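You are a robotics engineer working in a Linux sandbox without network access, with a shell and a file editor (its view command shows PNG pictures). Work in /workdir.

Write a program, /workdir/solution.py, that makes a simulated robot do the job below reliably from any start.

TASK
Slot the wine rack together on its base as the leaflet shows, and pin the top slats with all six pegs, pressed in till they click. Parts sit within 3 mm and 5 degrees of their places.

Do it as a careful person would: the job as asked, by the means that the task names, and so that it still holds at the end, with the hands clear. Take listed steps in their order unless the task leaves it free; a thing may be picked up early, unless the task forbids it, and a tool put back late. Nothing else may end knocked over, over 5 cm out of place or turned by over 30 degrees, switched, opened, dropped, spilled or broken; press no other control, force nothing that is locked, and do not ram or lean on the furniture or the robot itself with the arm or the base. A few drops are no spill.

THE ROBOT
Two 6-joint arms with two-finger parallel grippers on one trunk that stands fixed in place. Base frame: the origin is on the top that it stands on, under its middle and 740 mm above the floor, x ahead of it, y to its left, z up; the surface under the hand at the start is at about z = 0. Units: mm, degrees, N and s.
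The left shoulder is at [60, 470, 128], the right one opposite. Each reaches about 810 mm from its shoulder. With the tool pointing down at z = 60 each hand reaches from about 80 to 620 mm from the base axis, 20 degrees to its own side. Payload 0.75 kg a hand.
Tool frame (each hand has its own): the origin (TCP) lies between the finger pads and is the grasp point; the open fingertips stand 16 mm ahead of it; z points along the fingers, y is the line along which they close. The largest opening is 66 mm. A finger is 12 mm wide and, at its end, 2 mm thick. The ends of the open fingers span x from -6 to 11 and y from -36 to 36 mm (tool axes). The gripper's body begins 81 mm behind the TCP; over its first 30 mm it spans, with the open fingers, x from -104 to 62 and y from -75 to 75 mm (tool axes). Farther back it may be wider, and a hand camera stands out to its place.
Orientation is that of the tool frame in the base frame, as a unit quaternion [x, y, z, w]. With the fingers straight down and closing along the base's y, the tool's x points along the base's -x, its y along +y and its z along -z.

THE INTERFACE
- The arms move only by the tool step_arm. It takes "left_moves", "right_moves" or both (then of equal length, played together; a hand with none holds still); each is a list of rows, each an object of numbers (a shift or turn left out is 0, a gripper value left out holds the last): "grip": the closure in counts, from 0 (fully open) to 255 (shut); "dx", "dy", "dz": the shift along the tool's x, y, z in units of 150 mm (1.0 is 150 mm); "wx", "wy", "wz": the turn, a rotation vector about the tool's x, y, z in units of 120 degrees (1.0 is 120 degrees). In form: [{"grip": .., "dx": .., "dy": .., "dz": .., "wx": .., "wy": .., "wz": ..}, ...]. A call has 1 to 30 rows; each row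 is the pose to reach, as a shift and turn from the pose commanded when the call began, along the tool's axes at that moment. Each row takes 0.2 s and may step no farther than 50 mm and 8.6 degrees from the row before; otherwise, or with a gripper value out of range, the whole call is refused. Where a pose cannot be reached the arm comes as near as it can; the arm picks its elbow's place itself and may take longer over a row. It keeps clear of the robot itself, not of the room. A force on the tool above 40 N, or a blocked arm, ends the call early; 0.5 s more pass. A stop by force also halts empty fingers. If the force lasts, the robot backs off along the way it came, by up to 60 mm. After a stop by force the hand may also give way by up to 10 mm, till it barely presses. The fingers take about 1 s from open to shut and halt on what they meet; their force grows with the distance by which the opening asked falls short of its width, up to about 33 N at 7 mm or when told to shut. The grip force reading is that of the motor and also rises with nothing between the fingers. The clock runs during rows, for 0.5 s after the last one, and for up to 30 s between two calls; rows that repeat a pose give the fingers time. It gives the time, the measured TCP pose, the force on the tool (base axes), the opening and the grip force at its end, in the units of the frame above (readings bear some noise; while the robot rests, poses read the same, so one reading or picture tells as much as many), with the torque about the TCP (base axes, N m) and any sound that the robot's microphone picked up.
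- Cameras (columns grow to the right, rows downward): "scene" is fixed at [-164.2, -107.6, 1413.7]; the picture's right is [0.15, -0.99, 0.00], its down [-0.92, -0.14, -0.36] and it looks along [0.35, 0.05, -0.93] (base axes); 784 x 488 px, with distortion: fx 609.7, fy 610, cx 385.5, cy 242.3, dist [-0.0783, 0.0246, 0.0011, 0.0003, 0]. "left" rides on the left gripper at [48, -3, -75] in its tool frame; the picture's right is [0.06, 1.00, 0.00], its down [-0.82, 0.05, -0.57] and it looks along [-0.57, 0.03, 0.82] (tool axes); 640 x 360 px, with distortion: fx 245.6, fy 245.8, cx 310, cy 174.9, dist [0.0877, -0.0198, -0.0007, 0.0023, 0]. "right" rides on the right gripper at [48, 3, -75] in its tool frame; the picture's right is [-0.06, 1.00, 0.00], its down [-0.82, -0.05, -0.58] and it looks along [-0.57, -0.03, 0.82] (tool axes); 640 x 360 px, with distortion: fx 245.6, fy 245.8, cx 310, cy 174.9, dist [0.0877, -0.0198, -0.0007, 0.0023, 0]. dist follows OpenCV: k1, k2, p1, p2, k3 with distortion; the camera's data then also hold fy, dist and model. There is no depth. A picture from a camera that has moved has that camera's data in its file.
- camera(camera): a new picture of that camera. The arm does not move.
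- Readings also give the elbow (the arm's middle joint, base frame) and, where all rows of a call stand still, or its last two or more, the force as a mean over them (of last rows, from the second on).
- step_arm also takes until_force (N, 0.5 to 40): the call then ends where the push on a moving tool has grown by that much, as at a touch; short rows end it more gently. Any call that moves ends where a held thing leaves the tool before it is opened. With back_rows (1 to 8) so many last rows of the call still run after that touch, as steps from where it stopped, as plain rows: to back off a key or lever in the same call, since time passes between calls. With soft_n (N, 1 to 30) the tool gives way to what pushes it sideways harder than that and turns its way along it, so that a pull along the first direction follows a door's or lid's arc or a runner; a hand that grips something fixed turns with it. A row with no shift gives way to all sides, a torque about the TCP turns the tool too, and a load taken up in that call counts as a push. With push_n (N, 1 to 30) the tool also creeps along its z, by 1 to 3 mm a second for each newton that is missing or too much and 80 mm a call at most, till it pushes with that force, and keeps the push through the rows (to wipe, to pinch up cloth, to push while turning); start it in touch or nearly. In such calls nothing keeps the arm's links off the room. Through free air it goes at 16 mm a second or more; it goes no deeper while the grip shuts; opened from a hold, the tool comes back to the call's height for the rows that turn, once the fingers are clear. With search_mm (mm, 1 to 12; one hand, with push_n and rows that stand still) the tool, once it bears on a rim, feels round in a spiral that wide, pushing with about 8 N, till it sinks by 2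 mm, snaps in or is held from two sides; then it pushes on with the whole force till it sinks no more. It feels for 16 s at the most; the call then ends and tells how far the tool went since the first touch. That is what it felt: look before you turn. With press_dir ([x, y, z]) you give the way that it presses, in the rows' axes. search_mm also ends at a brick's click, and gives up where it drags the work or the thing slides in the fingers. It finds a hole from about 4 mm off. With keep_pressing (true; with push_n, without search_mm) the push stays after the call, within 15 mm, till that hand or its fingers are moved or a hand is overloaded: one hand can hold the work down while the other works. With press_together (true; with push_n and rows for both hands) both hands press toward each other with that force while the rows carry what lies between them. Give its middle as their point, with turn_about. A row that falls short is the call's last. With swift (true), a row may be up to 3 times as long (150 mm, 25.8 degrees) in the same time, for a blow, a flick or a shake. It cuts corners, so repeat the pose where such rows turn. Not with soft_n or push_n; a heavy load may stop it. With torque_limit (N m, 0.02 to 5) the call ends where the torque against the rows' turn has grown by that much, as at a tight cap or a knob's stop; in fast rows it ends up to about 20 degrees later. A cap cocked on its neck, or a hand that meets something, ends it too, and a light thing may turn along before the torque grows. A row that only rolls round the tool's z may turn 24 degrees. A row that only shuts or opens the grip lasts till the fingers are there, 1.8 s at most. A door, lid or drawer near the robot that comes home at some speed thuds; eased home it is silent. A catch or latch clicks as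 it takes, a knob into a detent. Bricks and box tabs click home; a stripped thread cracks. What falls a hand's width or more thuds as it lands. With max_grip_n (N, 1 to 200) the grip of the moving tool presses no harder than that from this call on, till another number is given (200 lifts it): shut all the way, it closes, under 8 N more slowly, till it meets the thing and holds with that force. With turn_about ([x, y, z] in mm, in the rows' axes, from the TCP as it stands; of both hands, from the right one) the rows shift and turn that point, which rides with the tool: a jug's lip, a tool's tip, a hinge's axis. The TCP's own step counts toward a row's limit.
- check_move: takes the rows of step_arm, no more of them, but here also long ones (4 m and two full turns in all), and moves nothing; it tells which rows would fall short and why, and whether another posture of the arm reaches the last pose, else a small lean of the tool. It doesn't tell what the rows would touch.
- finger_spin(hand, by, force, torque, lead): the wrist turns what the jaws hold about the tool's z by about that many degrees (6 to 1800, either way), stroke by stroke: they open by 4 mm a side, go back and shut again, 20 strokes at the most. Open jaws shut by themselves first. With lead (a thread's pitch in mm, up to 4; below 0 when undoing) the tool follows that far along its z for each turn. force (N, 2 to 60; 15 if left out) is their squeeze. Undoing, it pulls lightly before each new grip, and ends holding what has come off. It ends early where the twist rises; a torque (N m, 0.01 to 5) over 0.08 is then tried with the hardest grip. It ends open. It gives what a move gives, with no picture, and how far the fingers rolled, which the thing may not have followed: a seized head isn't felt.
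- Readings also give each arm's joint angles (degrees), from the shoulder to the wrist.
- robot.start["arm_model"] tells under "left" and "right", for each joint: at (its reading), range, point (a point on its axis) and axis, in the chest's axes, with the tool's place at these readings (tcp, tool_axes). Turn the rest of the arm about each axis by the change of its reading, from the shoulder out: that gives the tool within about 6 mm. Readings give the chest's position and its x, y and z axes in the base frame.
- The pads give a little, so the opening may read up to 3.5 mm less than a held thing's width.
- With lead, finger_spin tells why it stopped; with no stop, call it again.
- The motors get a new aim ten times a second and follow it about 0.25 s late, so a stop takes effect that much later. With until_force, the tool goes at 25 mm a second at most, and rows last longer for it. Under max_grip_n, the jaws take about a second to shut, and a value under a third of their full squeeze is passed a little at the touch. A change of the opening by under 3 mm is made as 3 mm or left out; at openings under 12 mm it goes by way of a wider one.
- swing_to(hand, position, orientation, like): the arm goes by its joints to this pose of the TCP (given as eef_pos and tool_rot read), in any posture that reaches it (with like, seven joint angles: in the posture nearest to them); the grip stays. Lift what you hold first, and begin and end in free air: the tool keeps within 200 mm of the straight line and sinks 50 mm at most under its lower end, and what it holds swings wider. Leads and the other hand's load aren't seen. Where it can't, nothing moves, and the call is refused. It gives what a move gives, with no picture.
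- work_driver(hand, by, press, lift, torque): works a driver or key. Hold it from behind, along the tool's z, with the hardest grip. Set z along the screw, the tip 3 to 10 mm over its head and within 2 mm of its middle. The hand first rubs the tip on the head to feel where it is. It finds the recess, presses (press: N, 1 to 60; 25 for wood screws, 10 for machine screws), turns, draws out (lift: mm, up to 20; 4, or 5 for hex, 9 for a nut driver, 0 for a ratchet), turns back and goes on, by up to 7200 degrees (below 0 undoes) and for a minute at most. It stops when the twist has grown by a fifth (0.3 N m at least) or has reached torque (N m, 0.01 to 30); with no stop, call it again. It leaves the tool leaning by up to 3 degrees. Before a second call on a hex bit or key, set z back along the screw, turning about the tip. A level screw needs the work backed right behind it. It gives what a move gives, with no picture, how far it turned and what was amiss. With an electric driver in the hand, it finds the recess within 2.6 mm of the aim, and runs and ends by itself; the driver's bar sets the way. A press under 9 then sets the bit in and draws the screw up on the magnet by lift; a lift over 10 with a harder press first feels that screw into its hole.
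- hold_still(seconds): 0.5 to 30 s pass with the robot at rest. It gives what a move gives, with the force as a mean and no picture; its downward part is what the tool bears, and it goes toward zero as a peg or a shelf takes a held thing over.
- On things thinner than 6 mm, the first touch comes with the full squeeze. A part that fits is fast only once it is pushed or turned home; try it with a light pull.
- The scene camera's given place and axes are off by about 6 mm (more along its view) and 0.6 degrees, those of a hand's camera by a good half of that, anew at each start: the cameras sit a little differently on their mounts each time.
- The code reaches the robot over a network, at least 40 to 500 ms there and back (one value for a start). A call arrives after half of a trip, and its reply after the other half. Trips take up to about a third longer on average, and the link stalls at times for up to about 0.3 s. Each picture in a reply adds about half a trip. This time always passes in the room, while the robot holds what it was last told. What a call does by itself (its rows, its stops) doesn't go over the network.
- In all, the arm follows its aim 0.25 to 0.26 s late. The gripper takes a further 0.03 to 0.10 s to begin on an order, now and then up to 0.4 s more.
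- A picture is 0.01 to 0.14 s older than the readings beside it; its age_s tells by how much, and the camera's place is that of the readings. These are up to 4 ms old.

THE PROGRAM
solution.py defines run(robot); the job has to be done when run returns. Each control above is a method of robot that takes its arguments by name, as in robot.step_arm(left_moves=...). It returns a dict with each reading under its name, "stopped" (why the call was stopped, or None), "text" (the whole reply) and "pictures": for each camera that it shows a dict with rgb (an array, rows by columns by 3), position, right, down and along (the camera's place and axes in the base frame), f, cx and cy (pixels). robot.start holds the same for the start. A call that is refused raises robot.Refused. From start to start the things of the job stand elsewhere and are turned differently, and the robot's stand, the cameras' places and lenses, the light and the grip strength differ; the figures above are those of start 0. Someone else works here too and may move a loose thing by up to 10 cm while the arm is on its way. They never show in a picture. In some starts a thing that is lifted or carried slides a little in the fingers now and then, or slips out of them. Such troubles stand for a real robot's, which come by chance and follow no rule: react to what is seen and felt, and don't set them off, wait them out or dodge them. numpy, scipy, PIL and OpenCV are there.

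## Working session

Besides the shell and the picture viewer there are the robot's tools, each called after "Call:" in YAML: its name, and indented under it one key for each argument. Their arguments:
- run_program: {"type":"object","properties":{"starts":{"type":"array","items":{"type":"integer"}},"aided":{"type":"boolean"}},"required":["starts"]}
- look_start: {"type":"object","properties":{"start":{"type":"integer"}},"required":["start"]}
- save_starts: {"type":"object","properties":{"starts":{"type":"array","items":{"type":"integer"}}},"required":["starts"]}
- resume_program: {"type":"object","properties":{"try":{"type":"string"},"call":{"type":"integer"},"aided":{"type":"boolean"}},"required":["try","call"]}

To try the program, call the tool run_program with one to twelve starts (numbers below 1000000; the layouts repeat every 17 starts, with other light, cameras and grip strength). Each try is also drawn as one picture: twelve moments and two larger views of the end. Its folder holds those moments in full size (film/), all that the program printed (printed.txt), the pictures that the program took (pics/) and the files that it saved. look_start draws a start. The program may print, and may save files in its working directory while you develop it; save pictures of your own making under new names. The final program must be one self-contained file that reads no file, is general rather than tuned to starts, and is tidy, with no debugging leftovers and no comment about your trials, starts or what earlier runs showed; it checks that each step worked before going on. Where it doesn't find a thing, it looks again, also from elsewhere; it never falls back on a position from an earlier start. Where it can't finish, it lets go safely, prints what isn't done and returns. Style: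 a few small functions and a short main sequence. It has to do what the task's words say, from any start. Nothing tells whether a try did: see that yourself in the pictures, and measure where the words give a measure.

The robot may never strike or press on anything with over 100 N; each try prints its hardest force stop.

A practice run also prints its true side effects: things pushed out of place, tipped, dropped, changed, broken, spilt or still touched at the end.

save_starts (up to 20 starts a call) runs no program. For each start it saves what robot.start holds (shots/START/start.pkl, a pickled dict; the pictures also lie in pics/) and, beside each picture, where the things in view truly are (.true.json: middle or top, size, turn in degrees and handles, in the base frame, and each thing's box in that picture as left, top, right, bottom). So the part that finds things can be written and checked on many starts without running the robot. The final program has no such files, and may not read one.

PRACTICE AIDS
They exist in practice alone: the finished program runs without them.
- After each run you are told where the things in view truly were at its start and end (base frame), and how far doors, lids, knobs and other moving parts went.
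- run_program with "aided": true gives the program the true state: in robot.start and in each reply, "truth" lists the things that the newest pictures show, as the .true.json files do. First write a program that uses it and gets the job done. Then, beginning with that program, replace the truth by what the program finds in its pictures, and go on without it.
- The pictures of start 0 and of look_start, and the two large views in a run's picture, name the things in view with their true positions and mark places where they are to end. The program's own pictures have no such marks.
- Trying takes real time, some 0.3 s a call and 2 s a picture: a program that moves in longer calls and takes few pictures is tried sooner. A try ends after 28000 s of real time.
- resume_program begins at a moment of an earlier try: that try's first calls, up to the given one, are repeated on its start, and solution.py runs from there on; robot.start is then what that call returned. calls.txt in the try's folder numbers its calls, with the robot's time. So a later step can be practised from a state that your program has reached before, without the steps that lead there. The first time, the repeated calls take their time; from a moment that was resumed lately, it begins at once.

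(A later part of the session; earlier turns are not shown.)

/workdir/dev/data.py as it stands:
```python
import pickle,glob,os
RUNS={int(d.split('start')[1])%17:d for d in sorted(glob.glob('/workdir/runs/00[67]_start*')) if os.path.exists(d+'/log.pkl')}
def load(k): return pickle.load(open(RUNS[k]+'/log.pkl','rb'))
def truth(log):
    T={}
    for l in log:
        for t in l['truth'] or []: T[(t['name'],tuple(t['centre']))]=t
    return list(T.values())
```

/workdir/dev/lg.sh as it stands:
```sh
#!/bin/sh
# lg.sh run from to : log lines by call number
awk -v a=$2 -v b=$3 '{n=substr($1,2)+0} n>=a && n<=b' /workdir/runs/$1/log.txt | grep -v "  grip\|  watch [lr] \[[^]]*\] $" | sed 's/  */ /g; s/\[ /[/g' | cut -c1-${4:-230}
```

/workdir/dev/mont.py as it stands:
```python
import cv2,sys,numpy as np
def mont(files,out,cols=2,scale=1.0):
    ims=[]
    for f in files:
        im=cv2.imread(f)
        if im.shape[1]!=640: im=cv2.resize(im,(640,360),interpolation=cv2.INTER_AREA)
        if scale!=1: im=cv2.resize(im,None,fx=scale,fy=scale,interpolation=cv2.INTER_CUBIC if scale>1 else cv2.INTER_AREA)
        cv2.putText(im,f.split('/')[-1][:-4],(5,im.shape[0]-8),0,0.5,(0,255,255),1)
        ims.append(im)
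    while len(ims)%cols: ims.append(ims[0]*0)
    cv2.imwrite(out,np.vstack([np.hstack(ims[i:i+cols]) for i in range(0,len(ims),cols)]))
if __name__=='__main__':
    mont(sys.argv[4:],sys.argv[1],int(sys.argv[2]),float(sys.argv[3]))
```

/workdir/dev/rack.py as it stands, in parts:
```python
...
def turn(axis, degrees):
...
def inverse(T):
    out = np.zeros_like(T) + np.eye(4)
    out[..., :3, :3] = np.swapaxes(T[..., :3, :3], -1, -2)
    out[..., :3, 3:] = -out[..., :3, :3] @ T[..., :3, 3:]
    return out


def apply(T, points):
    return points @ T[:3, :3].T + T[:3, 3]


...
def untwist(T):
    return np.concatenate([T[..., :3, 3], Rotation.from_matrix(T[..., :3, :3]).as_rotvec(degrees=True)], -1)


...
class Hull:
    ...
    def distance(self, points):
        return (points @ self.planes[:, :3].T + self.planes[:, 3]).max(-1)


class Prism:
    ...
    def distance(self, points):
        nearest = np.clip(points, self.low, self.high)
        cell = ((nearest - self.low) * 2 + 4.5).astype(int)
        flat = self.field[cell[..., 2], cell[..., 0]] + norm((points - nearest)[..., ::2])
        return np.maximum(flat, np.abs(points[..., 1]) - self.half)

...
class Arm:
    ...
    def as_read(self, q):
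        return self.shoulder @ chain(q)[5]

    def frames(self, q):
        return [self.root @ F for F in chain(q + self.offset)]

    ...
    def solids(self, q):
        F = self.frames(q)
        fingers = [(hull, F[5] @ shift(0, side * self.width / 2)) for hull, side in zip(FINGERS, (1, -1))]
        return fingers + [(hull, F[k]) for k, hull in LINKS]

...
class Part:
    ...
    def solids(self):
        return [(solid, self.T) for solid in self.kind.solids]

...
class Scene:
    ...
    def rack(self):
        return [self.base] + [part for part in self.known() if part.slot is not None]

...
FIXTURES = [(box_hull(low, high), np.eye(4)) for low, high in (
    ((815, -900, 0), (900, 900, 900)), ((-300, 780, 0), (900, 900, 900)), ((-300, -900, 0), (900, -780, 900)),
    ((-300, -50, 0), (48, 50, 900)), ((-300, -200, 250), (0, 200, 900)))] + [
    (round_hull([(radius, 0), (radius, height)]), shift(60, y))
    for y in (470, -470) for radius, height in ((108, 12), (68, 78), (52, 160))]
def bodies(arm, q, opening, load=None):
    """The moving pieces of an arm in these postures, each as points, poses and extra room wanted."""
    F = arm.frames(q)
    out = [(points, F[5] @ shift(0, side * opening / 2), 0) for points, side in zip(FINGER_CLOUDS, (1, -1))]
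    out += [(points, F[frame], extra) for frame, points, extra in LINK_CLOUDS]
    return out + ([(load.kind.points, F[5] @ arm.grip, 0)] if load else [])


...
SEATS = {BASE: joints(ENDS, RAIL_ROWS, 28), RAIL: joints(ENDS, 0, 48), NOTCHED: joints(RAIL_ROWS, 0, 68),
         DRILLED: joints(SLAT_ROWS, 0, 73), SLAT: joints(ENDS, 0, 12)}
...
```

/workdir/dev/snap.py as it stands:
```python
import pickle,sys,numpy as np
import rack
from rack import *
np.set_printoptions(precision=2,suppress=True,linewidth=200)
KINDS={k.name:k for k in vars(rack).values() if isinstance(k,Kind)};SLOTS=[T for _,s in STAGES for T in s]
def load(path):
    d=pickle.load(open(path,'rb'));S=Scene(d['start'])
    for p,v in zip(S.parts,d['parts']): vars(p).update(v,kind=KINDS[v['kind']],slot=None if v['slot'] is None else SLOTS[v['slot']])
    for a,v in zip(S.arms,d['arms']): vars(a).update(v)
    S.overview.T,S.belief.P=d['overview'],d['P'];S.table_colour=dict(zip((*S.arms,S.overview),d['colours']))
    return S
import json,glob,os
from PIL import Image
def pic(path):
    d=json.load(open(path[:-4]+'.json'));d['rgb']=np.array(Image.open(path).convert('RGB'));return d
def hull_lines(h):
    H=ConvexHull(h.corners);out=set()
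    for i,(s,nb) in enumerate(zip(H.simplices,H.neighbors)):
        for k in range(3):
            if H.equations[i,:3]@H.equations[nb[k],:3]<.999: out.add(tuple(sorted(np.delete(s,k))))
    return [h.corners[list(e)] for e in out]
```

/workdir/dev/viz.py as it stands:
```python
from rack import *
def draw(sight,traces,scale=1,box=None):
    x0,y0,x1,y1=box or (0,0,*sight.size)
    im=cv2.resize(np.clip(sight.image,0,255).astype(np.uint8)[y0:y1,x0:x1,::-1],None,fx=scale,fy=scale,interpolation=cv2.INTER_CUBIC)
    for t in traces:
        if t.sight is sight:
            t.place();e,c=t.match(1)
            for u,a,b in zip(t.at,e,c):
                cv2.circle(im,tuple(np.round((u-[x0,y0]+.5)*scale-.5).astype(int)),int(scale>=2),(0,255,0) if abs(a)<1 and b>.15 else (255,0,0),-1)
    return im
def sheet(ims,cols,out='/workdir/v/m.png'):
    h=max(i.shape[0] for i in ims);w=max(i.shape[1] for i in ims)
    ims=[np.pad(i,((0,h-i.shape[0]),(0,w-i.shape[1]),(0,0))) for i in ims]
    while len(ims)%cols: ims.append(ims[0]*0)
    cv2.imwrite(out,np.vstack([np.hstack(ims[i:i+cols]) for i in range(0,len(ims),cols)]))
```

```bash
cd /workdir; cat > dev/seats.py <<'E'
import sys,re,glob,numpy as np
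for f in sorted(glob.glob('/workdir/runs/%s*/log.txt'%sys.argv[1])):
    out=[];cur=None;contact=False
    for l in open(f):
        if 'CARRY' in l:
            w=l.split();cur=[w[4]+'@'+w[0][1:],[]] if ' slot ' in l else None;contact=False
            if cur: out.append(cur)
        elif 'CONTACT' in l: contact=True
        elif 'grip' in l: contact=False
        elif 'look' in l and contact and cur and 'feet' in l:
            v=np.array(l.split('feet [')[1].split(']')[0].split(),float).reshape(-1,3);cur[1].append('%.0f'%v[:,2].max());contact=False
    print(f.split('/')[-2][4:],' '.join('%s:%s'%(n if len(z)!=1 else n.split('@')[0],'/'.join(z)) for n,z in out if z and (len(z)>1 or n[0]=='p')))
E
python3 dev/seats.py 018; cd dev; cat > a8.py <<'E'
from snap import *
for n in ('0145','0227'):
    S=load('../runs/018_start36/snap/%s.pkl'%n)
    for p in S.rack()[1:]:
        print(n,p.kind.name,untwist(inverse(S.base.T@p.slot)@p.T@(turn('z',180) if (inverse(S.base.T@p.slot)@p.T)[0,0]<0 else np.eye(4))),apply(inverse(S.base.T)@p.T,SEATS[p.kind]).ravel())
E
python3 a8.py
```

```text
start34 p14:17 p19:17 p17:14 p18:18 p16@596:26/18 p15:18
start36 n2@170:6/7/7 n2@227:7/8/8 n2@284:4/0 p19:16 p15:15 p14:16 p16:17 p18:14 p17:17
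start37 r8@68:7/0 n5@160:3/6/0 r6@215:4/1 r7@254:3/-0 p14:16 p19:17 p15:16 p18:16 p16:16 p17:16
start38 n5@145:7/1 d2@326:2/6/6 p14:16 p16:17 p19:16 p18:18 p15@666:31/35/36
start39 d4@242:2/-0
start40 n3@136:7/7/0 n4@191:3/6/0 d5@303:4/2/0 d2@356:6/0 p15:17 p17:17 p14:15 p19:16 p16:17
start41 d3@206:2/0 p15:15 p17:18 p16@504:26/17 p14:15 p18:18 p19:18
start42 r6@174:23/22/21
start43 d5@219:3/1 s12@358:2/1 p14:14 p18:13 p17:17 p19:13 p15:16 p16:16
start44 p14:16 p18:14 p17:14 p19:16 p15:14 p16:16
start45 n2@181:5/2 p15:16 p14:13 p19:16 p17:17 p18:13 p16:18
start46 n3@149:5/-0 r9@219:2/2/0 r8@265:6/0 d2@303:6/0 p14:16 p15:14 p18:16 p16:16 p17:17 p19:16
0145 notched board [-0.56  0.16  0.34  0.33  0.06 -0.33] [-105.11  -58.49  128.4  -104.44   57.51  128.27]
0145 rail [-0.29 -0.59  0.16  0.07  0.01  0.01] [ 104.72  -58.63   68.14 -105.28  -58.68   68.18]
0145 rail [ 0.36 -0.06  0.41  0.08 -0.09  0.05] [-104.72   57.78   68.25  105.28   57.97   68.58]
0227 notched board [-0.58 -0.03  0.24  0.08 -0.01 -0.29] [-105.16  -58.59  128.24 -104.58   57.41  128.25]
0227 rail [-0.35 -0.57  0.23  0.02  0.01 -0.01] [ 104.66  -58.61   68.22 -105.34  -58.56   68.24]
0227 rail [ 0.37 -0.    0.37  0.21 -0.08  0.02] [-104.7    57.78   68.21  105.3    57.86   68.52]
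```

```bash
cd /workdir; dev/lg.sh 018_start38 666 727 200 | grep -v "straight.*\] $"; echo; dev/lg.sh 018_start42 174 272 200 | grep -v "straight.*\] $" | head -42
```

```text
[666 1301s] look r:0.71 | 
[666 1301s] pressed True
[666 1301s] CARRY right p15 [618.4 -397.5 6.5] -> [362.9 110.1 252. ] slot cost 6.0 lean 0/80 at [-8. -0. 37.2] cpu 52
[667 1306s] travel l [273.2 439.6 312.9] err [0.8 -0.8 1.7]
[669 1313s] travel r [623.3 -382.4 69.2] err [1. -1. 1.7]
[671 1313s] look r:0.74 s:0.77 | p15 [-0.9 -0.3 0. ] 0.79/72
[672 1317s] straight r d [-1.7 0.5 -51.1] err [0.6 1.1 0.9] [0.4 -0. -0.2] F [2.7 0.7 2.3] CONTACT
[673 1319s] straight r d [-0.6 -1.1 -1.4] err [0.4 1.2 0.1] [0.3 -0. -0.1] F [-4.9 -0.9 1.1] CONTACT
[674 1320s] straight r d [-0.4 -1.2 -0.1] err [0.6 -0.1 0.9] [0.1 0. -0.1] F [-4.3 0.3 0.6] CONTACT
[678 1331s] travel r [354.4 104.8 301.6] err [-1.1 -0.4 1.1]
[683 1341s] look r:0.59 l:0.71 | r9 [0.2 0.2 -0. ] 0.35/28 ; p15 [-0.8 -0.3 -0.8] 0.69/105 ; inhand [0.7 0. 0.1 -0.8 0.3 0.1] ; feet [-2. 2.9 46.7]
[687 1346s] look r:0.47 l:0.73 | r8 [-0.1 -0.1 -0. ] 0.44/25 ; p15 [0.5 0.2 -0.6] 0.64/100 ; inhand [1.2 -0. 0.8 -0.8 0.4 -0.3] ; feet [0.1 -0.1 34.1]
[691 1355s] straight r d [-0. 0.4 -17.9] err [-1.1 0. 17.8] [-0.2 -2. 0.6] F [-0.6 4.7 14. ] CONTACT
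[693 1355s] look r:0.26 l:0.73 | r8 [0.2 0.3 -0. ] 0.47/25 ; s11 [0.2 0.3 -0. ] 0.50/113 ; p15 [-0.1 0. 0.7] 0.61/103 ; p18 [0.3 0.5 -0. ] 0.49/67 ; inhand [0.4 0.6 0.7 3.5 0.5 0.2] ; feet [-0.1 0.9 3
[696 1358s] look r:0.53 l:0.73 | r8 [0.1 0.1 -0. ] 0.48/25 ; p15 [-0.5 -0.1 0.5] 0.63/103 ; inhand [0.2 1.1 0.1 6.6 0. 1.4]
[699 1362s] look r:0.54 l:0.75 | r8 [0.1 -0.1 -0. ] 0.49/25 ; p15 [0.3 -0. -0.4] 0.70/100 ; inhand [0.5 1. 0.4 6.8 0.1 1.1] ; feet [0.6 -0.9 35.1]
[705 1374s] straight r d [0.7 0.1 -20.2] err [-1.9 -0.6 22.4] [-0.4 -2.2 0.5] F [-0.4 4.3 19.1] CONTACT
[707 1374s] look r:0.43 l:0.74 | p15 [-0. -0.2 0.2] 0.64/97 ; inhand [0.3 1.4 0.5 10.4 0.7 1.6] ; feet [-0.5 1.5 35.4]
[710 1378s] look r:0.57 l:0.73 | p15 [-0.4 -0.3 0.8] 0.72/95 ; inhand [-0.1 1. -0.6 8.6 -0.8 2. ]
[713 1381s] look r:0.50 l:0.75 | p15 [0.3 0.3 -0.7] 0.47/96 ; inhand [0.4 1.1 0.1 8.7 -0.2 1.7] ; feet [-0.1 -0. 33.8]
[719 1393s] straight r d [0.5 0.3 -21.1] err [-1.1 -1.1 23.7] [-0.3 -2.3 0.7] F [0. 3.7 19.9] CONTACT
[721 1393s] look r:0.47 l:0.76 | p15 [-0.4 -0.2 -0.1] 0.60/101 ; inhand [0.6 0.8 -0.2 7.3 0.1 2. ] ; feet [-1.4 1.6 36.4]
[722 1397s] PRINT Trying again: the peg does not go in
[725 1407s] travel l [273.9 441.8 311.6] err [1.5 1.1 0.1]
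[725 1407s] PRINT Not done: no room to set the peg down
[727 1414s] travel r [271.5 -439.1 312.2] err [2.5 0.1 1.3]

[174 283s] look l:0.80 r:0.81 | feet [-0.1 0.1 0.1 -0.1 0.6 -0.1]
[174 283s] CARRY left r6 [205.4 493. 28. ] -> [353.8 89.5 148. ] slot cost 2.9 lean 10/10 at [3.2 0. 38.4] cpu 33
[176 290s] travel r [268.5 -431.7 311.4] err [0.2 0.7 -0.3]
[178 295s] travel l [209.7 502.2 89.1] err [0.8 0.1 1.3]
[180 295s] look l:0.92 s:0.76 | 
[181 298s] TEXT ["left hand out of reach, approached as far as the arm can: row 5 (row 5: the arm would meet the robot's body; short by 10.0 mm and 0.0 degrees)"]
[181 298s] straight l d [-2.3 -6. -50. ] err [0.9 3.4 27.2] [-0. -0. -0.2] F [-0.1 0.4 3.5] CONTACT
[182 299s] straight l d [-0.9 -3.4 -27.7] err [0.7 3.3 28.8] [-0. -0. -0.1] F [-0.2 -0.2 2.4] CONTACT
[183 301s] straight l d [-0.7 -3.3 -28.8] err [1.5 3.4 29.2] [-0. -0. -0.1] F [0. 1.1 2.9] CONTACT
[184 302s] straight l d [-1.5 -3.4 -29.2] err [1. 3.7 28.9] [-0. -0. -0.1] F [-0.1 -0.3 2.4] CONTACT
[185 304s] straight l d [-1. -3.7 -28.9] err [1.1 3.4 29.2] [-0. -0. -0.1] F [0.2 0.3 3. ] CONTACT
[186 306s] straight l d [-1.1 -3.4 -29.2] err [0.7 3.8 29.3] [0. -0. -0.3] F [-0.6 -0.1 3.3] CONTACT
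[190 319s] travel l [353. 92.4 238.1] err [4.5 3.3 20.9]
[194 327s] look l:0.78 r:0.81 | r6 [0.2 -0.2 1.1] 0.84/417 ; inhand [-2.4 0.3 27.7 1. -0.2 -0.1]
[201 336s] look l:0.77 r:0.81 | r6 [-0.3 0.2 -0.3] 0.84/418 ; inhand [-2.9 0.2 28.2 1.2 -0.2 0. ] ; feet [0.9 2.3 44.1 0.9 1.9 43.9]
[207 348s] straight l d [-1.3 -2. -40.9] err [0.9 2.4 23.6] [0.2 -0.3 -0.2] F [1.4 -1.5 1.6] CONTACT
[209 348s] look l:0.77 r:0.85 | r6 [0.3 0. -0. ] 0.91/368 ; inhand [-2.5 0.2 28.3 1.5 -0.3 0.1] ; feet [1. 2.4 22.7 1. 2.8 21.4]
[212 350s] look l:0.78 r:0.81 | r6 [0.1 -0.1 0.9] 0.86/371 ; inhand [-2.3 0.3 27.4 1.3 -0.2 0.1]
[219 360s] look l:0.77 r:0.82 | r6 [-0. -0.1 -0.6] 0.87/421 ; p17 [0. 0.1 0. ] 0.48/49 ; inhand [-2.4 0.4 28. 1.5 -0.3 0.1] ; feet [0.2 2.6 42.8 0.2 1.6 42. ]
[225 372s] straight l d [-1.5 -2.5 -40.4] err [1.2 1.9 23.9] [0.2 0. 0.1] F [1.3 -0.9 0.8] CONTACT
[227 372s] look l:0.77 r:0.83 | r6 [-0.3 0.2 -0. ] 0.91/371 ; inhand [-2.7 0.2 28. 1.5 -0.3 0.1] ; feet [0.9 2.4 22.2 0.9 2. 22.5]
[230 374s] look l:0.78 r:0.81 | r6 [0.3 -0.2 0.3] 0.86/352 ; l13 [0. 0.1 0. ] 0.48/26 ; inhand [-2.4 0.3 27.8 1.3 -0.2 0.1]
[237 383s] look l:0.77 r:0.80 | p1 [0. -0. -0.] 0.48/31 ; r6 [0.1 -0. -0.1] 0.83/421 ; inhand [-2.3 0.4 27.9 1.4 -0.2 0.2] ; feet [1.1 1.9 42.6 1.1 2.7 43. ]
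[243 396s] straight l d [-0.8 -2.2 -39.5] err [0.8 1.9 22.5] [0.3 -0.1 0.2] F [1.9 -2.7 2.3] CONTACT
[245 396s] look l:0.78 r:0.84 | r6 [-0.2 0.1 -0.4] 0.90/376 ; inhand [-2.5 0.3 28.2 1.5 -0.3 0.2] ; feet [0.4 2.6 21.2 0.4 1.9 20.1]
[246 398s] PRINT Trying again: the rail does not go in
[249 407s] travel r [268.2 -433.5 310.9] err [-0. -1.2 -0.6]
[250 409s] TEXT ['left hand out of reach, approached as far as the arm can: row 1 (row 1: the arm is stretched; short by 3.0 mm and 0.0 degrees)']
[250 409s] travel l [355. 91.6 326.7] err [-26.5 63.5 230.1]
[251 409s] look | r6 [-0. 0. -0.] 0.00/0 ; inhand [-2.5 0.3 28.2 1.5 -0.3 0.2]
[252 410s] TEXT ['left hand out of reach, approached as far as the arm can: row 1 (row 1: the arm is stretched; short by 40.0 mm and 1.0 degrees)']
[259 440s] straight l d [11.5 -28.5 -116.1] err [-11.7 26.6 112.1] [-0.9 0.5 1.8] F [0. -1. 2.8] CONTACT
[261 443s] TEXT ['left hand out of reach, approached as far as the arm can: row 8 (row 8: the arm is stretched; short by 6.0 mm and 0.0 degrees)']
[262 443s] look | 
[262 443s] CARRY left r6 [387.3 27.8 28. ] -> [353.4 89.7 148. ] slot cost 3.4 lean 0/0 at [3.2 0. 39. ] cpu 35
[264 445s] TEXT ['left hand out of reach, approached as far as the arm can: row 1 (row 1: the arm is stretched; short by 48.0 mm and 0.0 degrees)']
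[264 445s] travel l [355.1 83.8 323.7] err [-29. 56.4 234.7]
[266 445s] chase r6
[266 445s] look s:0.67 | r6 LOST(0.21/80)
[266 445s] PRINT Trying again: something has been moved
[267 447s] TEXT ['left hand out of reach, approached as far as the arm can: row 1 (row 1: the arm is stretched; short by 42.0 mm and 2.0 degrees)']
[268 450s] travel l [406.6 296.6 286.4] err [136.3 -144. -25.9]
```

```bash
cd /workdir; python3 dev/mont.py /tmp/p.png 2 1 runs/018_start38/ov/0693_left.jpg runs/018_start38/ov/0693_right.jpg runs/018_start38/ov/0721_left.jpg runs/018_start38/ov/0713_left.jpg; ls runs/018_start38/film; dev/lg.sh 018_start38 678 693 200
```

```text
00_0s.png
01_40s.png
02_126s.png
03_203s.png
04_354s.png
05_506s.png
06_653s.png
07_787s.png
08_960s.png
09_1104s.png
10_1314s.png
11_1414s.png
[678 1331s] travel r [354.4 104.8 301.6] err [-1.1 -0.4 1.1]
[683 1341s] look r:0.59 l:0.71 | r9 [0.2 0.2 -0. ] 0.35/28 ; p15 [-0.8 -0.3 -0.8] 0.69/105 ; inhand [0.7 0. 0.1 -0.8 0.3 0.1] ; feet [-2. 2.9 46.7]
[684 1344s] straight r d [3.2 1.9 -12.7] err [-1.1 -0.8 2.9] [-0. 0.2 0.3] F [-0.7 -5. -0.6] 
[685 1346s] straight r d [1.1 0.8 -2.9] err [-0.6 -0.1 0.8] [-0. 0. 0.1] F [-0.8 -0.6 1.4] 
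[687 1346s] look r:0.47 l:0.73 | r8 [-0.1 -0.1 -0. ] 0.44/25 ; p15 [0.5 0.2 -0.6] 0.64/100 ; inhand [1.2 -0. 0.8 -0.8 0.4 -0.3] ; feet [0.1 -0.1 34.1]
[688 1349s] straight r d [0.1 -0.2 -4.1] err [-0.2 0.6 -1.8] [-0.1 0.1 -0. ] F [-0.7 2.6 2.7] 
[689 1350s] straight r d [0.2 -0.6 1.8] err [0.3 -0.7 -0.5] [0.1 -0. 0.1] F [0.2 0.6 -2.5] 
[690 1352s] straight r d [-0.3 0.7 0.5] err [0. -0.4 0.4] [-0. -0.1 -0.1] F [0.2 -0.7 -2.8] 
[691 1355s] straight r d [-0. 0.4 -17.9] err [-1.1 0. 17.8] [-0.2 -2. 0.6] F [-0.6 4.7 14. ] CONTACT
[693 1355s] look r:0.26 l:0.73 | r8 [0.2 0.3 -0. ] 0.47/25 ; s11 [0.2 0.3 -0. ] 0.50/113 ; p15 [-0.1 0. 0.7] 0.61/103 ; p18 [0.3 0.5 -0. ] 0.49/67 ; inhand [0.4 0.6 0.7 3.5 0.5 0.2] ; feet [-0.1 0.9 3
```

View /tmp/p.png

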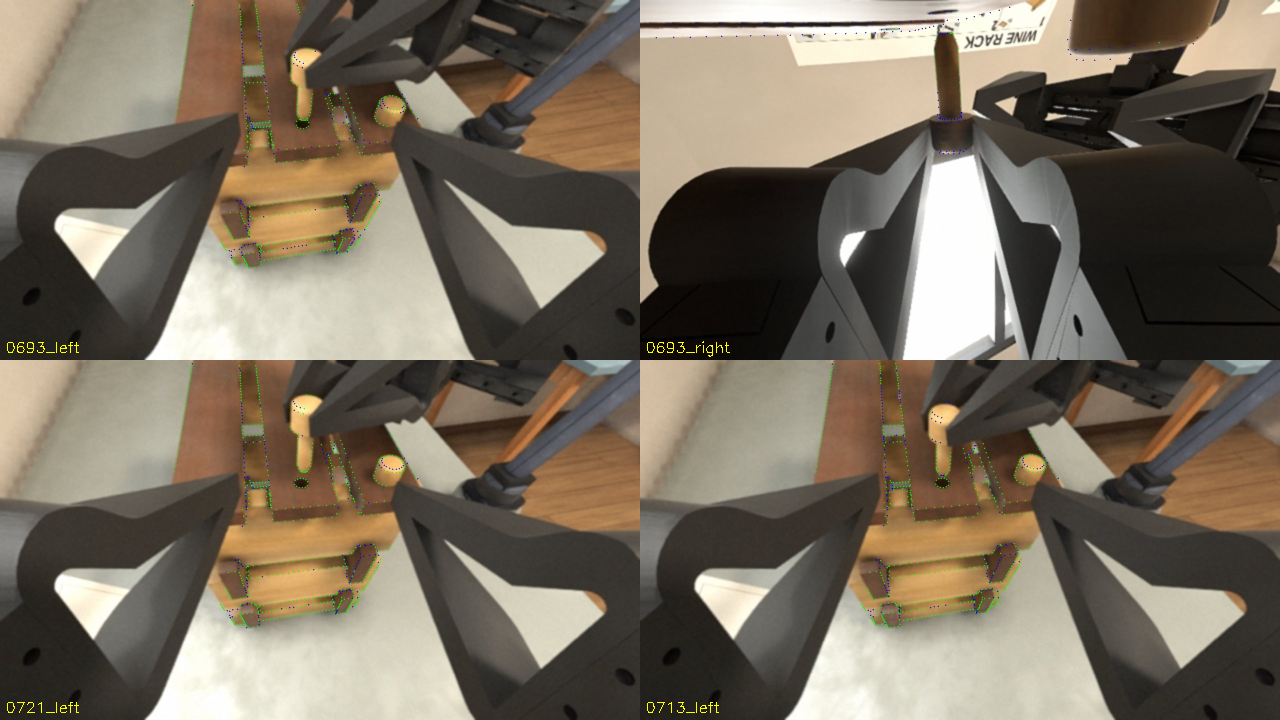

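```bash
cd /workdir/dev; cat > a8.py <<'E'
from snap import *
def report(S,arm,q,solids):
    for k,(pts,poses,extra) in enumerate(bodies(arm,q[None],arm.width)):
        P=apply(poses[0],pts)
        ds=[s.distance(apply(inverse(T@s.T),P)).min() for s,T in solids];j=np.argmin(ds)
        print(k,'low z %.0f'%P[:,2].min(),P[P[:,2].argmin()],'gap %.1f'%ds[j],j,solids[j][1][:3,3])
S=load('../runs/018_start38/snap/0666.pkl');d=pickle.load(open('../runs/018_start38/data.pkl','rb'))
r=[r for r in d if r['n']==691][0];arm=S.arms[1];arm.width=14;q=r['arms'][1]['q']
print(arm.frames(q)[5]);report(S,arm,q,S.solids())
S=load('../runs/018_start42/snap/0174.pkl');d=pickle.load(open('../runs/018_start42/data.pkl','rb'))
r=[r for r in d if r['n']==181][0];arm=S.arms[0];arm.width=28;q=r['arms'][0]['q']
print(q,arm.as_read(q));report(S,arm,q,FIXTURES)
E
python3 a8.py
```

```text
[[ -0.13  -0.43   0.9  354.7 ]
 [ -0.04   0.9    0.42 105.46]
 [ -0.99   0.01  -0.13 288.2 ]
 [  0.     0.     0.     1.  ]]
0 low z 265 [296.73  86.24 265.19] gap 13.8 26 [307.86 114.3  219.92]
1 low z 265 [302.7   73.58 265.  ] gap 19.6 14 [300.28   9.59 233.45]
2 low z 322 [  67.41 -201.58  322.01] gap 128.9 6 [348.32 -99.74 160.48]
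3 low z 312 [ 118.67 -100.91  312.35] gap 97.4 14 [300.28   9.59 233.45]
4 low z 276 [204.69  31.37 275.54] gap 75.1 14 [300.28   9.59 233.45]
5 low z 270 [223.19  71.69 270.1 ] gap 29.5 14 [300.28   9.59 233.45]
6 low z 277 [268.13  37.21 277.11] gap 31.8 14 [300.28   9.59 233.45]
7 low z 276 [314.43   2.66 275.78] gap 30.3 14 [300.28   9.59 233.45]
8 low z 236 [292.12  65.71 236.43] gap -3.0 14 [300.28   9.59 233.45]
9 low z 334 [290.53  48.   334.31] gap 80.3 26 [307.86 114.3  219.92]
[ 18.25 -27.84 149.9   -5.31  64.18 -48.43] [[ -0.35  -0.93  -0.08 203.8 ]
 [ -0.93   0.36  -0.11 499.9 ]
 [  0.13   0.03  -0.99  64.2 ]
 [  0.     0.     0.     1.  ]]
0 low z 50 [195.26 504.92  49.97] gap 38.0 5 [ 60. 470.   0.]
1 low z 50 [223.24 494.1   49.94] gap 50.8 5 [ 60. 470.   0.]
2 low z 369 [ -2.01 513.29 369.01] gap 185.9 4 [0. 0. 0.]
3 low z 315 [ 97.48 518.91 314.93] gap 154.9 7 [ 60. 470.   0.]
4 low z 223 [212.1  561.01 223.48] gap 88.0 7 [ 60. 470.   0.]
5 low z 186 [228.71 562.1  186.43] gap 67.2 7 [ 60. 470.   0.]
6 low z 164 [250.63 539.66 163.61] gap 76.7 7 [ 60. 470.   0.]
7 low z 139 [291.87 504.99 139.21] gap 37.4 7 [ 60. 470.   0.]
8 low z 135 [213.93 486.44 135.03] gap 63.4 6 [ 60. 470.   0.]
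9 low z 135 [273.48 601.61 134.81] gap 95.9 6 [ 60. 470.   0.]
```

```bash
cd /workdir; grep -h "TEXT\|STOP\|REFUSED" runs/018*/log.txt | grep -v "heard: snap" | sed 's/^\[[0-9]* [0-9]*s\]//' | cut -c1-150 | sort | uniq -c | sort -rn | grep -v stretched | head; grep -c stretched runs/018*/log.txt | tr '\n' ' '; echo; dev/lg.sh 018_start39 225 245 200| grep -v "straight.*\] $"; dev/lg.sh 018_start39 335 370 200| grep -v "straight.*\] $"; echo;  dev/lg.sh 018_start45 145 185 200| grep -v "straight.*\] $"
```

```text
      1  TEXT ["right hand out of reach, approached as far as the arm can: row 7 (row 7: the arm would meet the robot's body; short by 5.0 mm and 0.0 degrees)
      1  TEXT ["left hand out of reach, approached as far as the arm can: row 5 (row 5: the arm would meet the robot's body; short by 10.0 mm and 0.0 degrees)
runs/018_start34/log.txt:0 runs/018_start36/log.txt:0 runs/018_start37/log.txt:0 runs/018_start38/log.txt:0 runs/018_start39/log.txt:0 runs/018_start40/log.txt:0 runs/018_start41/log.txt:0 runs/018_start42/log.txt:5 runs/018_start43/log.txt:0 runs/018_start44/log.txt:0 runs/018_start45/log.txt:0 runs/018_start46/log.txt:0 
[225 382s] straight l d [-0.3 0.3 -13. ] err [0.1 0.5 1.6] [-0.1 0.1 0.1] F [0.2 0.8 2.2] CONTACT
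[227 382s] look l:0.70 r:0.75 | r7 [-0. -0.3 0.3] 0.91/252 ; inhand [-0.2 -1. -1.1 1.1 -0.4 0.7] ; feet [0.3 0.3 0.5 0.3 -0.3 0.3]
[231 386s] look l:0.82 r:0.77 | feet [0.2 0.1 0.3 0.2 0. 0.2]
[231 386s] CARRY left d4 [347.2 -178.4 38.1] -> [402. 222. 197.8] slot cost 4.2 lean 40/40 at [27.5 -0. 61.1] cpu 48
[233 394s] travel r [278.2 -441. 310.6] err [1.1 -0.2 0.3]
[236 403s] travel l [336.4 -127.4 100.8] err [-0.3 0.1 -1.4]
[238 403s] chase p18
[238 403s] look l:0.67 s:0.81 | p18 LOST(0.00/41)
[238 403s] PRINT Trying again: something has been moved
[239 409s] travel l [277.7 443.6 312.9] err [-0.3 -0. 1.5]
[242 409s] find p18[621 43]
[242 409s] CARRY left d4 [347.2 -178.5 38.1] -> [401.9 222. 197.8] slot cost 4.2 lean 40/40 at [27.5 -0. 61.1] cpu 50
[243 415s] travel l [336.8 -127.7 100.7] err [0.2 -0.1 -1.5]
[245 415s] look l:0.73 s:0.82 | 
[337 571s] find p19?
[338 582s] travel l [278.1 441.8 312.6] err [0. -2.1 1.1]
[339 584s] travel r [278. -439.9 310. ] err [0.8 1. -0.2]
[345 594s] find p19?
[346 607s] travel l [278.1 443.3 312.8] err [0. -0.6 1.2]
[347 610s] travel r [277.4 -440.7 309.8] err [0.2 0.3 -0.4]
[352 617s] find p19?
[353 627s] travel l [276.1 442.6 311.7] err [-2. -1.4 0.2]
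[354 631s] travel r [277.5 -440.4 310.1] err [0.3 0.6 -0.1]
[360 642s] find p19?
[361 653s] travel l [277.5 444. 312.8] err [-0.6 -0. 1.3]
[363 660s] travel r [277.1 -439.6 309.8] err [-0.2 1.5 -0.5]
[369 670s] find p19?
[369 670s] MISSING ['p19']

[146 287s] straight r d [-0.2 0.2 -14. ] err [0.5 0.4 2.4] [0. -0. 0.1] F [0. -0.6 3.7] CONTACT
[148 287s] look r:0.76 l:0.79 | n5 [0.1 -0.1 -0.7] 0.87/213 ; inhand [0.4 0.1 0.4 1. 0.2 -0.2] ; feet [-0.4 0.2 0.1 -0.4 -0.2 0.3]
[152 292s] look r:0.80 l:0.81 | n5 [-0.3 -0.2 1.4] 0.91/287 ; feet [-0.3 0.5 -0.2 -0.3 0.2 -0. ]
[152 292s] CARRY left n2 [257.1 -168.5 38. ] -> [336.8 172. 97.9] slot cost 3.3 lean 30/30 at [-2.8 -0. 60.6] cpu 44
[153 297s] travel r [268.3 -436.6 312.1] err [-1.8 0. 1.2]
[156 306s] travel l [256.4 -151.5 104.3] err [-0.6 0.7 -1.2]
[158 306s] look l:0.78 s:0.81 | 
[159 310s] straight l d [0.5 -20. -43.3] err [0.3 -0.1 0.8] [-0.1 -0. -0.1] F [-3.5 10.8 0.6] CONTACT
[161 313s] PRINT Trying again: the notched board is not in the hand
[164 322s] travel l [270.8 445.6 311.1] err [1.1 0.4 -0.4]
[167 322s] find n2?
[174 339s] find n2?
[175 349s] travel l [269.8 443.2 309.9] err [0.1 -1.9 -1.6]
[176 354s] travel r [271.3 -435.7 309.4] err [1.3 1. -1.4]
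[181 361s] find n2[262 -168]
[181 361s] CARRY left n2 [262.1 -168.2 38.1] -> [337. 171.9 97.8] slot cost 3.3 lean 30/30 at [-2.8 -0. 60.6] cpu 58
[182 367s] travel r [270.1 -437. 308.9] err [0. -0.4 -1.9]
[184 371s] travel l [261.2 -151.7 104.9] err [-0.7 0.4 -0.7]
```

```bash
cd /workdir; dev/lg.sh 018_start40 625 650 200| grep -v "straight.*\] $"; echo ...; dev/lg.sh 018_start40 785 870 200| grep -v "straight.*\] $\|travel"; grep -h "LOST\|chase" runs/018_start{34,37,38,41,43,44,45,46}/log.txt | cut -c1-150
```

```text
[629 1033s] bear r 12 err [-1.9 -0.4 -2.2] F [6.4 6.2 12.8] lean 30
[630 1033s] look l:0.90 | p14 [-1.6 0.1 -1. ] 0.50/32
[631 1034s] bear r 22 err [-3.4 -1.7 -3.1] F [4.9 5.5 15.7] lean 30
[632 1034s] chase p14
[632 1034s] look l:0.85 | p14 [-1. 0.4 -6.2] 0.17/32
[633 1036s] TEXT ['heard: snap']
[633 1036s] bear r 25 err [-2.6 -1.2 -5.3] F [6.3 7.5 22.5] lean 30
[634 1036s] look l:0.87 | p14 [0.4 -0.9 -1.8] 0.41/31
[635 1038s] bear r 22 err [-2.6 -0.8 -1.4] F [7.4 6.6 20.3] lean 30
[636 1038s] look l:0.89 | p14 [0.2 -0.7 -0.6] 0.45/30
[638 1041s] look l:0.90 | p14 [-0.4 0. 0.2] 0.48/27
[638 1041s] pressed True
[638 1041s] CARRY right p16 [656.8 -195.1 6.5] -> [233.2 49.8 252. ] slot cost 5.2 lean 50/30 at [-8.8 -0. 41.3] cpu 85
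[639 1045s] travel l [271.4 442.1 310.7] err [1.4 -1.2 -0. ]
[642 1054s] travel r [655.6 -241.1 57.3] err [1.1 3.5 1.9]
[644 1054s] look r:0.59 s:0.68 | p16 [-1.3 0.1 0. ] 0.40/74
[644 1054s] PRINT Trying again: out of reach of the right arm
[644 1054s] CARRY right p19 [552.3 -159.6 6.5] -> [505.9 -393.8 6.5] relay cost 8.5 lean 15/15 at [-10.3 -0. 34.8] cpu 87
[645 1062s] travel r [558. -161.6 67.5] err [1.9 -1. -0.6]
[647 1062s] look r:0.82 s:0.68 | 
[649 1066s] straight r d [10.1 -2.8 -47.7] err [1. -0.1 1.4] [-0.1 -0. -0.1] F [1.6 2. 2.7] CONTACT
[650 1067s] straight r d [-1. 0.1 -1.9] err [0.7 -0.4 1.4] [0. 0.1 0. ] F [5.4 3.7 1.3] CONTACT
...
[785 1284s] look r:0.77 | b0 [-0.1 0.3 -0. ] 0.43/28
[786 1286s] TEXT ['heard: snap']
[786 1286s] bear l 28 err [-3. 3.5 -4.4] F [6.2 -9.1 25.3] lean 40
[787 1286s] look r:0.75 | b0 [0. 0.2 -0. ] 0.49/28
[788 1287s] bear l 22 err [-3. 3.4 -0.3] F [3.4 -5.7 17.3] lean 40
[789 1287s] look r:0.77 | p16 [0.1 -0.1 -0.1] 0.47/35
[791 1290s] look r:0.82 | p16 [0.1 -0. 0.9] 0.58/35
[791 1290s] pressed True
[791 1290s] CARRY left p18 [512.3 768.6 6.5] -> [363.8 411. 6.5] relay cost 11.5 lean 40/40 at [-9. 11.8 21.1] cpu 95
[798 1307s] chase p18
[798 1307s] look l:0.14 s:0.67 | s11 [0. -0. -0.] 0.44/68 ; p18 LOST(0.21/75)
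[798 1307s] PRINT Trying again: something has been moved
[802 1311s] find p18?
[808 1322s] find p18[515 769]
[808 1322s] CARRY left p18 [515.2 768.7 6.4] -> [368.3 370. 6.5] relay cost 11.5 lean 40/40 at [-9. 11.8 21.1] cpu 101
[813 1333s] chase p18
[813 1333s] look l:0.11 s:0.67 | s11 [0. 0. -0.] 0.43/68 ; p18 LOST(0.18/76)
[813 1333s] PRINT Trying again: something has been moved
[817 1338s] find p18?
[823 1349s] find p18[513 769]
[823 1349s] CARRY left p18 [513.3 768.8 6.4] -> [379.5 300.9 6.5] relay cost 11.7 lean 50/50 at [-12.2 9.8 21.7] cpu 107
[829 1363s] chase p18
[829 1363s] look l:0.11 s:0.68 | s11 [-0. -0. 0.] 0.43/68 ; p18 LOST(0.18/76)
[829 1363s] PRINT Trying again: something has been moved
[834 1371s] find p18?
[840 1382s] find p18[513 769]
[840 1382s] CARRY left p18 [512.8 768.6 6.5] -> [349. 327.1 6.5] relay cost 11.3 lean 40/40 at [-9. 11.8 21.1] cpu 113
[845 1394s] look l:0.16 s:0.67 | s11 [0. 0. -0.] 0.44/68 ; p18 [0.4 1.3 0. ] 0.23/75
[847 1399s] straight l d [-1.6 24.3 -41.3] err [0. 0.4 0.2] [-0.1 -0.1 0.3] F [-4.8 -2.3 1.7] CONTACT
[848 1400s] PRINT Trying again: the peg is not in the hand
[854 1407s] find p18?
[860 1418s] find p18[509 761]
[860 1418s] CARRY left p18 [509.4 760.8 6.4] -> [450.8 249. 6.5] relay cost 12.0 lean 50/50 at [-14.6 5.4 8.1] cpu 119
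[866 1434s] chase p18
[866 1434s] look l:0.04 s:0.68 | s11 [0. 0. -0.] 0.45/68 ; p18 LOST(0.11/85)
[866 1434s] PRINT Trying again: something has been moved
[575 971s]   chase p18
[622 1011s]   chase p18
[626 1016s]   chase p18
[737 1215s]   chase p17
[411 690s]   chase p15
[461 773s]   chase b0
[715 1155s]   chase p18
[53 108s]   chase p16
[236 389s]   chase p14
[236 389s]   chase p15
[236 389s]   look r:0.75 l:0.61 | d5 [ 0.9 -0.5  0.1] 0.61/337 ; p14 LOST(0.00/56) ; p15 LOST(0.00/36) ; inhand [-0.7 -0.3 -0.1  0.3  0.2 -0.2] ; feet
[341 556s]   chase p16
[341 556s]   look l:0.65 r:0.78 | s10 [-0.7  1.2  0.9] 0.96/244 ; p15 [0.1 0.  0. ] 0.47/28 ; p16 LOST(0.20/29) ; inhand [ 1.  -0.8 -1.3 -0.5 -0.1 -0.
[507 788s]   chase p18
[555 859s]   chase p17
[604 1033s]   chase p19
[287 551s]   chase p18
[287 551s]   look r:0.73 l:0.74 | d3 [-0.7 -0.1  0.1] 0.69/317 ; l13 [0.1 0.4 0. ] 0.40/35 ; p18 LOST(0.01/39) ; inhand [ 0.4  0.  -0.6  0.4  0.4 -0.1
[516 964s]   chase p14
[602 1117s]   chase p17
[354 524s]   chase d4
```

```bash
cd /workdir; grep -n "p19\|p18" runs/018_start39/log.txt | cut -c1-260 | grep -v "find p19?" | sed 's/  */ /g'| head -20; echo; sed -n '/^\[159 /,/^\[164 /p' runs/018_start45/log.txt | cut -c1-200; grep -h "find" runs/018_start40/log.txt | head -5 | cut -c1-400; grep -h "robot's body" runs/018*/log.txt | cut -c1-30; grep -l "robot's body" runs/018*/log.txt
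```

```text
1:[39 52s] find p1[ 492 -149] d2[ 406 -174] n3[ 297 -159] d4[ 347 -178] n5[ 261 -158] r6[501 396] r7[225 343] r8[330 424] r9[381 430] s10? s11[ 536 -367] s12? l13[576 252] p14[577 -36] p15[571 88] p16[ 594 -105] p17[ 568 -236] p18[ 297 -151] p19[ 357 -236]
163:[238 403s] chase p18
164:[238 403s] look l:0.67 s:0.81 | p18 LOST(0.00/41)
167:[242 409s] find p18[621 43]
190:[270 446s] look l:0.77 r:0.71 | d4 [ 0.2 0.6 -0.4] 0.76/210 ; r6 [ 0.1 -0.1 0. ] 0.47/51 ; p18 [-0. 0.1 -0. ] 0.28/25 ; inhand [-2.5 0.3 3.8 -1. 6. 0.3] ; feet [ 0.2 -1.3 -1.1 0.2 -1. -0.5]
215:[302 496s] CARRY right p18 [621.7 42.9 6.5] -> [ 334.8 -163.3 6.5] relay cost 12.0 lean 55/55 at [-14.5 0. 5. ] cpu 54
219:[309 514s] look r:0.65 s:0.77 | p18 [-0.3 -0.1 -0. ] 0.45/76
229:[320 534s] chase p19
230:[320 534s] look r:0.57 | b0 [-0. 0.2 0. ] 0.32/26 ; p19 LOST(0.00/48)
273:[369 670s] MISSING ['p19']

[159 310s]   straight l d [  0.5 -20.  -43.3] err [ 0.3 -0.1  0.8] [-0.1 -0.  -0.1] F [-3.5 10.8  0.6] CONTACT
[160 311s]   grip l 0 -> 14.3
[161 313s]   straight l d [ 0.  0. 30.] err [ 1.2 -1.   5.1] [-0.4 -0.4  0.2] F [-2.8  7.7 -2.5] 
[161 313s] PRINT Trying again: the notched board is not in the hand
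[162 314s]   grip l 16.4 -> 17.1
[163 317s]   straight l d [-0.5 19.5 44.6] err [ 0.1  0.3 -1.4] [ 0.2 -0.  -0.2] F [  3.7 -10.7   0.9] 
[164 322s]   travel l [270.8 445.6 311.1] err [ 1.1  0.4 -0.4]
[39 56s] find p1[ 485 -252] d2[ 342 -274] n3[ 246 -253] n4[ 290 -262] d5[ 417 -251] r6[495 156] r7[256 297] r8[334 264] r9[384 253] s10[440 279] s11[144 -21] s12[ 364 -400] l13[574 189] p14[  60 -162] p15[ 297 -128] p16[ 656 -196] p17[ 434 -467] p18? p19[ 553 -160]
[42 56s] find p18?
[47 97s] find p18?
[54 116s] find p18?
[61 135s] find p18?
[422 712s] TEXT ["right hand o
[181 298s] TEXT ["left hand ou
runs/018_start41/log.txt
runs/018_start42/log.txt
```

```bash
cd /workdir; for s in 34 36 37 38 41 42 43 44 45 46; do echo "== $s"; grep -h " find " runs/018_start$s/log.txt | sed 's/  */ /g; s/\[ /[/g; s/ find .* l13/ l13/' | cut -c1-170 | head -7; done; sed -n '/^\[415 /,/^\[432 /p' runs/018_start41/log.txt | cut -c1-170 | grep -v grip
```

```text
== 34
[39 57s] l13[592 195] p14[479 -10] p15[605 -113] p16[512 -117] p17[612 -236] p18[580 -182] p19[448 -481]
== 36
[39 51s] l13[590 249] p14[490 -34] p15[479 -309] p16[476 -241] p17[557 -212] p18[649 -6] p19[512 121]
[114 183s] find s12?
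[120 197s] find s12[502 391]
[154 248s] find s12?
[161 263s] find s12[502 391]
[170 282s] find s12[502 390]
== 37
[39 58s] l13[591 162] p14[533 -86] p15[495 -408] p16[564 -393] p17[585 -187] p18[589 2] p19[611 -395]
== 38
[39 70s] l13[585 152] p14[508 -78] p15[618 -399] p16[486 -7] p17[579 -126] p18[555 -275] p19[578 -16]
== 41
[39 57s] l13[563 247] p14[125 -68] p15[467 -427] p16[178 -216] p17[244 -464] p18[86 -235] p19[631 -198]
== 42
[39 54s] l13[586 254] p14[204 -37] p15[349 -360] p16[524 -291] p17[537 40] p18[509 -224] p19[645 -176]
[271 450s] find r6[453 51]
== 43
[39 53s] l13[593 236] p14[407 -181] p15[404 -128] p16[720 -82] p17[490 -318] p18[326 -402] p19[539 -146]
[42 53s] find n2[128 -65] r7[145 181] r9[345 324] s10[416 412] s12[220 80]
[267 423s] find p14[564 -29] p15[564 -101]
[358 576s] find p16[717 -81]
== 44
[39 58s] l13[599 199] p14[521 -59] p15[529 90] p16[601 -82] p17[519 -131] p18[458 138] p19[521 19]
== 45
[39 63s] l13? p14[551 -20] p15[467 100] p16[546 -254] p17[141 -195] p18[408 -137] p19[606 -164]
[42 63s] l13[592 252]
[167 322s] find n2?
[174 339s] find n2?
[181 361s] find n2[262 -168]
[305 577s] find p18[139 -123]
== 46
[39 52s] l13[569 293] p14[535 75] p15[460 -52] p16[504 -45] p17[597 133] p18[494 151] p19[620 -14]
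[415 694s]   look l:0.82 | 
[415 694s]   pressed True
[415 694s] CARRY right p17 [ 244.  -463.7    6.4] -> [431.6 -79.5 251.9] slot cost 2.8 lean 35/45 at [-5.8 -0.  42.8] cpu 43
[416 698s]   travel l [276.2 443.4 312. ] err [ 0.4 -0.3  0.4]
[419 709s]   travel r [ 242.9 -507.9   58.2] err [-0.7 -0.  -1.2]
[421 709s]   look r:0.75 s:0.74 | 
[422 712s] TEXT ["right hand out of reach, approached as far as the arm can: row 7 (row 7: the arm would meet the robot's body; short by 5.0 mm and 0.0 degrees)"]
[422 712s]   straight r d [  0.5  22.5 -41.5] err [-0.2 -2.7  5.4] [-0.3 -0.1  0.3] F [ 0.5 -1.3  2.4] CONTACT
[423 713s]   straight r d [ 0.2  2.7 -5.9] err [-0.5 -2.5  5.5] [-0.2 -0.2  0.5] F [-0.1 -0.7  1.7] CONTACT
[424 715s]   straight r d [ 0.5  2.5 -5.5] err [-0.8 -2.7  5. ] [-0.  -0.   0.4] F [-0.7  0.   2.5] CONTACT
[425 716s]   straight r d [ 0.8  2.7 -5. ] err [-1.7 -2.5  5.4] [0.1 0.1 0.3] F [-0.6 -0.7  2.3] CONTACT
[426 717s]   straight r d [ 1.7  2.5 -5.4] err [-1.5 -2.2  5.3] [0.1 0.1 0.3] F [-1.4 -0.5  2.5] CONTACT
[427 719s]   straight r d [ 1.5  2.2 -5.3] err [-1.9 -2.4  5.3] [0.  0.1 0.4] F [0.1 0.5 1.5] CONTACT
[429 722s]   straight r d [ 0.  0. 30.] err [-0.3 -2.7  4.6] [ 0.   0.2 -0.1] F [ 0.9 -0.4 -4.7] 
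[431 730s]   travel r [429.3 -93.6 311.1] err [-0.2 -4.7  1.9]
[432 734s]   watch l [399.5 -29.2 300.6] 
```

```bash
cd /workdir; ls runs/018_start39/pics | grep png | head -34 | tr '\n' ' '; echo; ls runs/018_start39/pics | grep png | tail -8 | tr '\n' ' '; echo; grep camera runs/018_start39/calls.txt | awk '{printf "%s ",$1}' | cut -c1-200; echo;  grep camera runs/018_start39/calls.txt | tail -8 | awk '{printf "%s ",$1}'; cat runs/018_start39/pics/00*left.json | head -c 900; du -sh runs; df -h /workdir | tail -1; cat dev/d1.py | head -50
```

```text
000_left.png 000_right.png 000_scene.png 001_scene.png 002_left.png 003_right.png 007_left.png 008_right.png 011_left.png 012_right.png 015_left.png 016_right.png 018_left.png 019_right.png 021_left.png 022_right.png 023_scene.png 027_left.png 028_right.png 030_left.png 031_right.png 035_left.png 036_right.png 037_scene.png 042_left.png 043_right.png 047_scene.png 048_left.png 049_right.png 053_right.png 054_scene.png 066_right.png 071_left.png 072_scene.png 
384_left.png 385_right.png 391_scene.png 392_left.png 393_right.png 400_scene.png 401_left.png 402_right.png 
1 2 3 7 8 10 11 13 14 16 17 19 20 21 24 25 27 28 31 32 33 36 37 40 41 42 45 46 56 60 61 73 76 77 86 87 89 90 95 96 99 100 105 106 113 114 116 117 121 122 125 126 130 131 138 139 142 143 146 147 150 15

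351 352 358 359 360 367 368 369 {"position": [293.5, 96.5, 289.7], "right": [-0.058, 0.9982, 0.0122], "down": [0.822, 0.0409, 0.568], "along": [0.5665, 0.043, -0.823], "f": 245.6, "cx": 310.0, "cy": 174.9, "fy": 245.8, "dist": [0.0877, -0.0198, -0.0007, 0.0023, 0], "model": "radial", "age_s": 0.036}{"position": [293.5, 96.5, 289.7], "right": [-0.0581, 0.9982, 0.0122], "down": [0.822, 0.0409, 0.568], "along": [0.5665, 0.043, -0.823], "f": 245.6, "cx": 310.0, "cy": 174.9, "fy": 245.8, "dist": [0.0877, -0.0198, -0.0007, 0.0023, 0], "model": "radial", "age_s": 0.036}{"position": [263.4, 249.1, 378.8], "right": [0.7269, 0.6867, -0.0095], "down": [0.5318, -0.5541, 0.6405], "along": [0.4345, -0.4706, -0.768], "f": 245.6, "cx": 310.0, "cy": 174.9, "fy": 245.8, "dist": [0.0877, -0.0198, -0.0007, 0.0023, 0], "model": "radial", "age_s": 0.026}2.5G	runs
/dev/vda        252G  4.0G   78G   5% /
import os;os.environ['OMP_NUM_THREADS']=os.environ['OPENBLAS_NUM_THREADS']='1'
from viz import *
from data import *
import sys,time
np.set_printoptions(precision=1,suppress=True,linewidth=200)
NAMES={'wine rack base':BASE,'scalloped rail':RAIL,'notched side board':NOTCHED,'drilled side board':DRILLED,'top slat':SLAT,'oak peg':PEG}
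def setup(k,use=range(10)):
    log=load(k);start=dict(log[0]['o'],pictures=log[0]['pics']);S=Scene(start);sights=[]
    own={o.name:o for o in (*S.arms,S.overview)}
    for n,l in enumerate(log[:10]):
        for a in S.arms: a.read(l['o'])
        sights+=[Sight(own[c],p,S.arms) for c,p in l['pics'].items() if n in use or c=='scene']
    S.learn_colours(sights)
    return S,sights,truth(log)
def compare(S,T):
    A=np.array([t['centre'][:2] for t in T if NAMES.get(t['name'])]);out=[]
    for t in T:
        k=NAMES.get(t['name'])
        if k:
            c=[p for p in S.known() if p.kind is k]
            if not c: out.append((k.name,999,999));continue
            p=min(c,key=lambda p:norm(p.middle()[:2]-t['centre'][:2]));out.append((k.name,*(p.middle()[:2]-t['centre'][:2])))
    d=np.array([o[1:] for o in out]);m=np.median(d,0)
    return m,[(o[0],a.round()) for o,a,e in zip(out,A,d) if norm(e-m)>6]
if __name__=='__main__':
  for k in map(int,sys.argv[1:]):
    t0=time.time();S,sights,T=setup(k)
    S.find_base(sights);t1=time.time()
    b=[t for t in T if 'base' in t['name']][0]
    if S.base.T is None: print(k,'NO BASE');continue
    e=S.base.middle()-b['centre']
    S.find(sights);t2=time.time()
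    tr=S.traces(sights,S.known())
    for t in tr: t.equations(1)
    print(k,'base',e,*compare(S,T),'%.1f %.1f'%(t1-t0,t2-t1),'scene %.2f'%agreement([t for t in tr if t.sight.owner is S.overview])[0],[apply(p.T,np.array([-101.5,0,0]))[:2] for p in S.known() if p.kind is LEAFLET])
    print('    ',' '.join('%s%d'%(p.kind.name[0],100*agreement(tr,p)[0]) if p.T is not None else p.kind.name+'?' for p in S.parts),flush=True)
    import pickle;pickle.dump(dict(parts=[(p.kind.name,p.T) for p in S.parts],arms=[(a.offset,a.root,a.mount,a.given_mount) for a in S.arms],P=S.belief.P),open(f'/workdir/dev/found{k}.pkl','wb'))
  sheet([draw(s,tr) for s in sights[3:15]],3)
```

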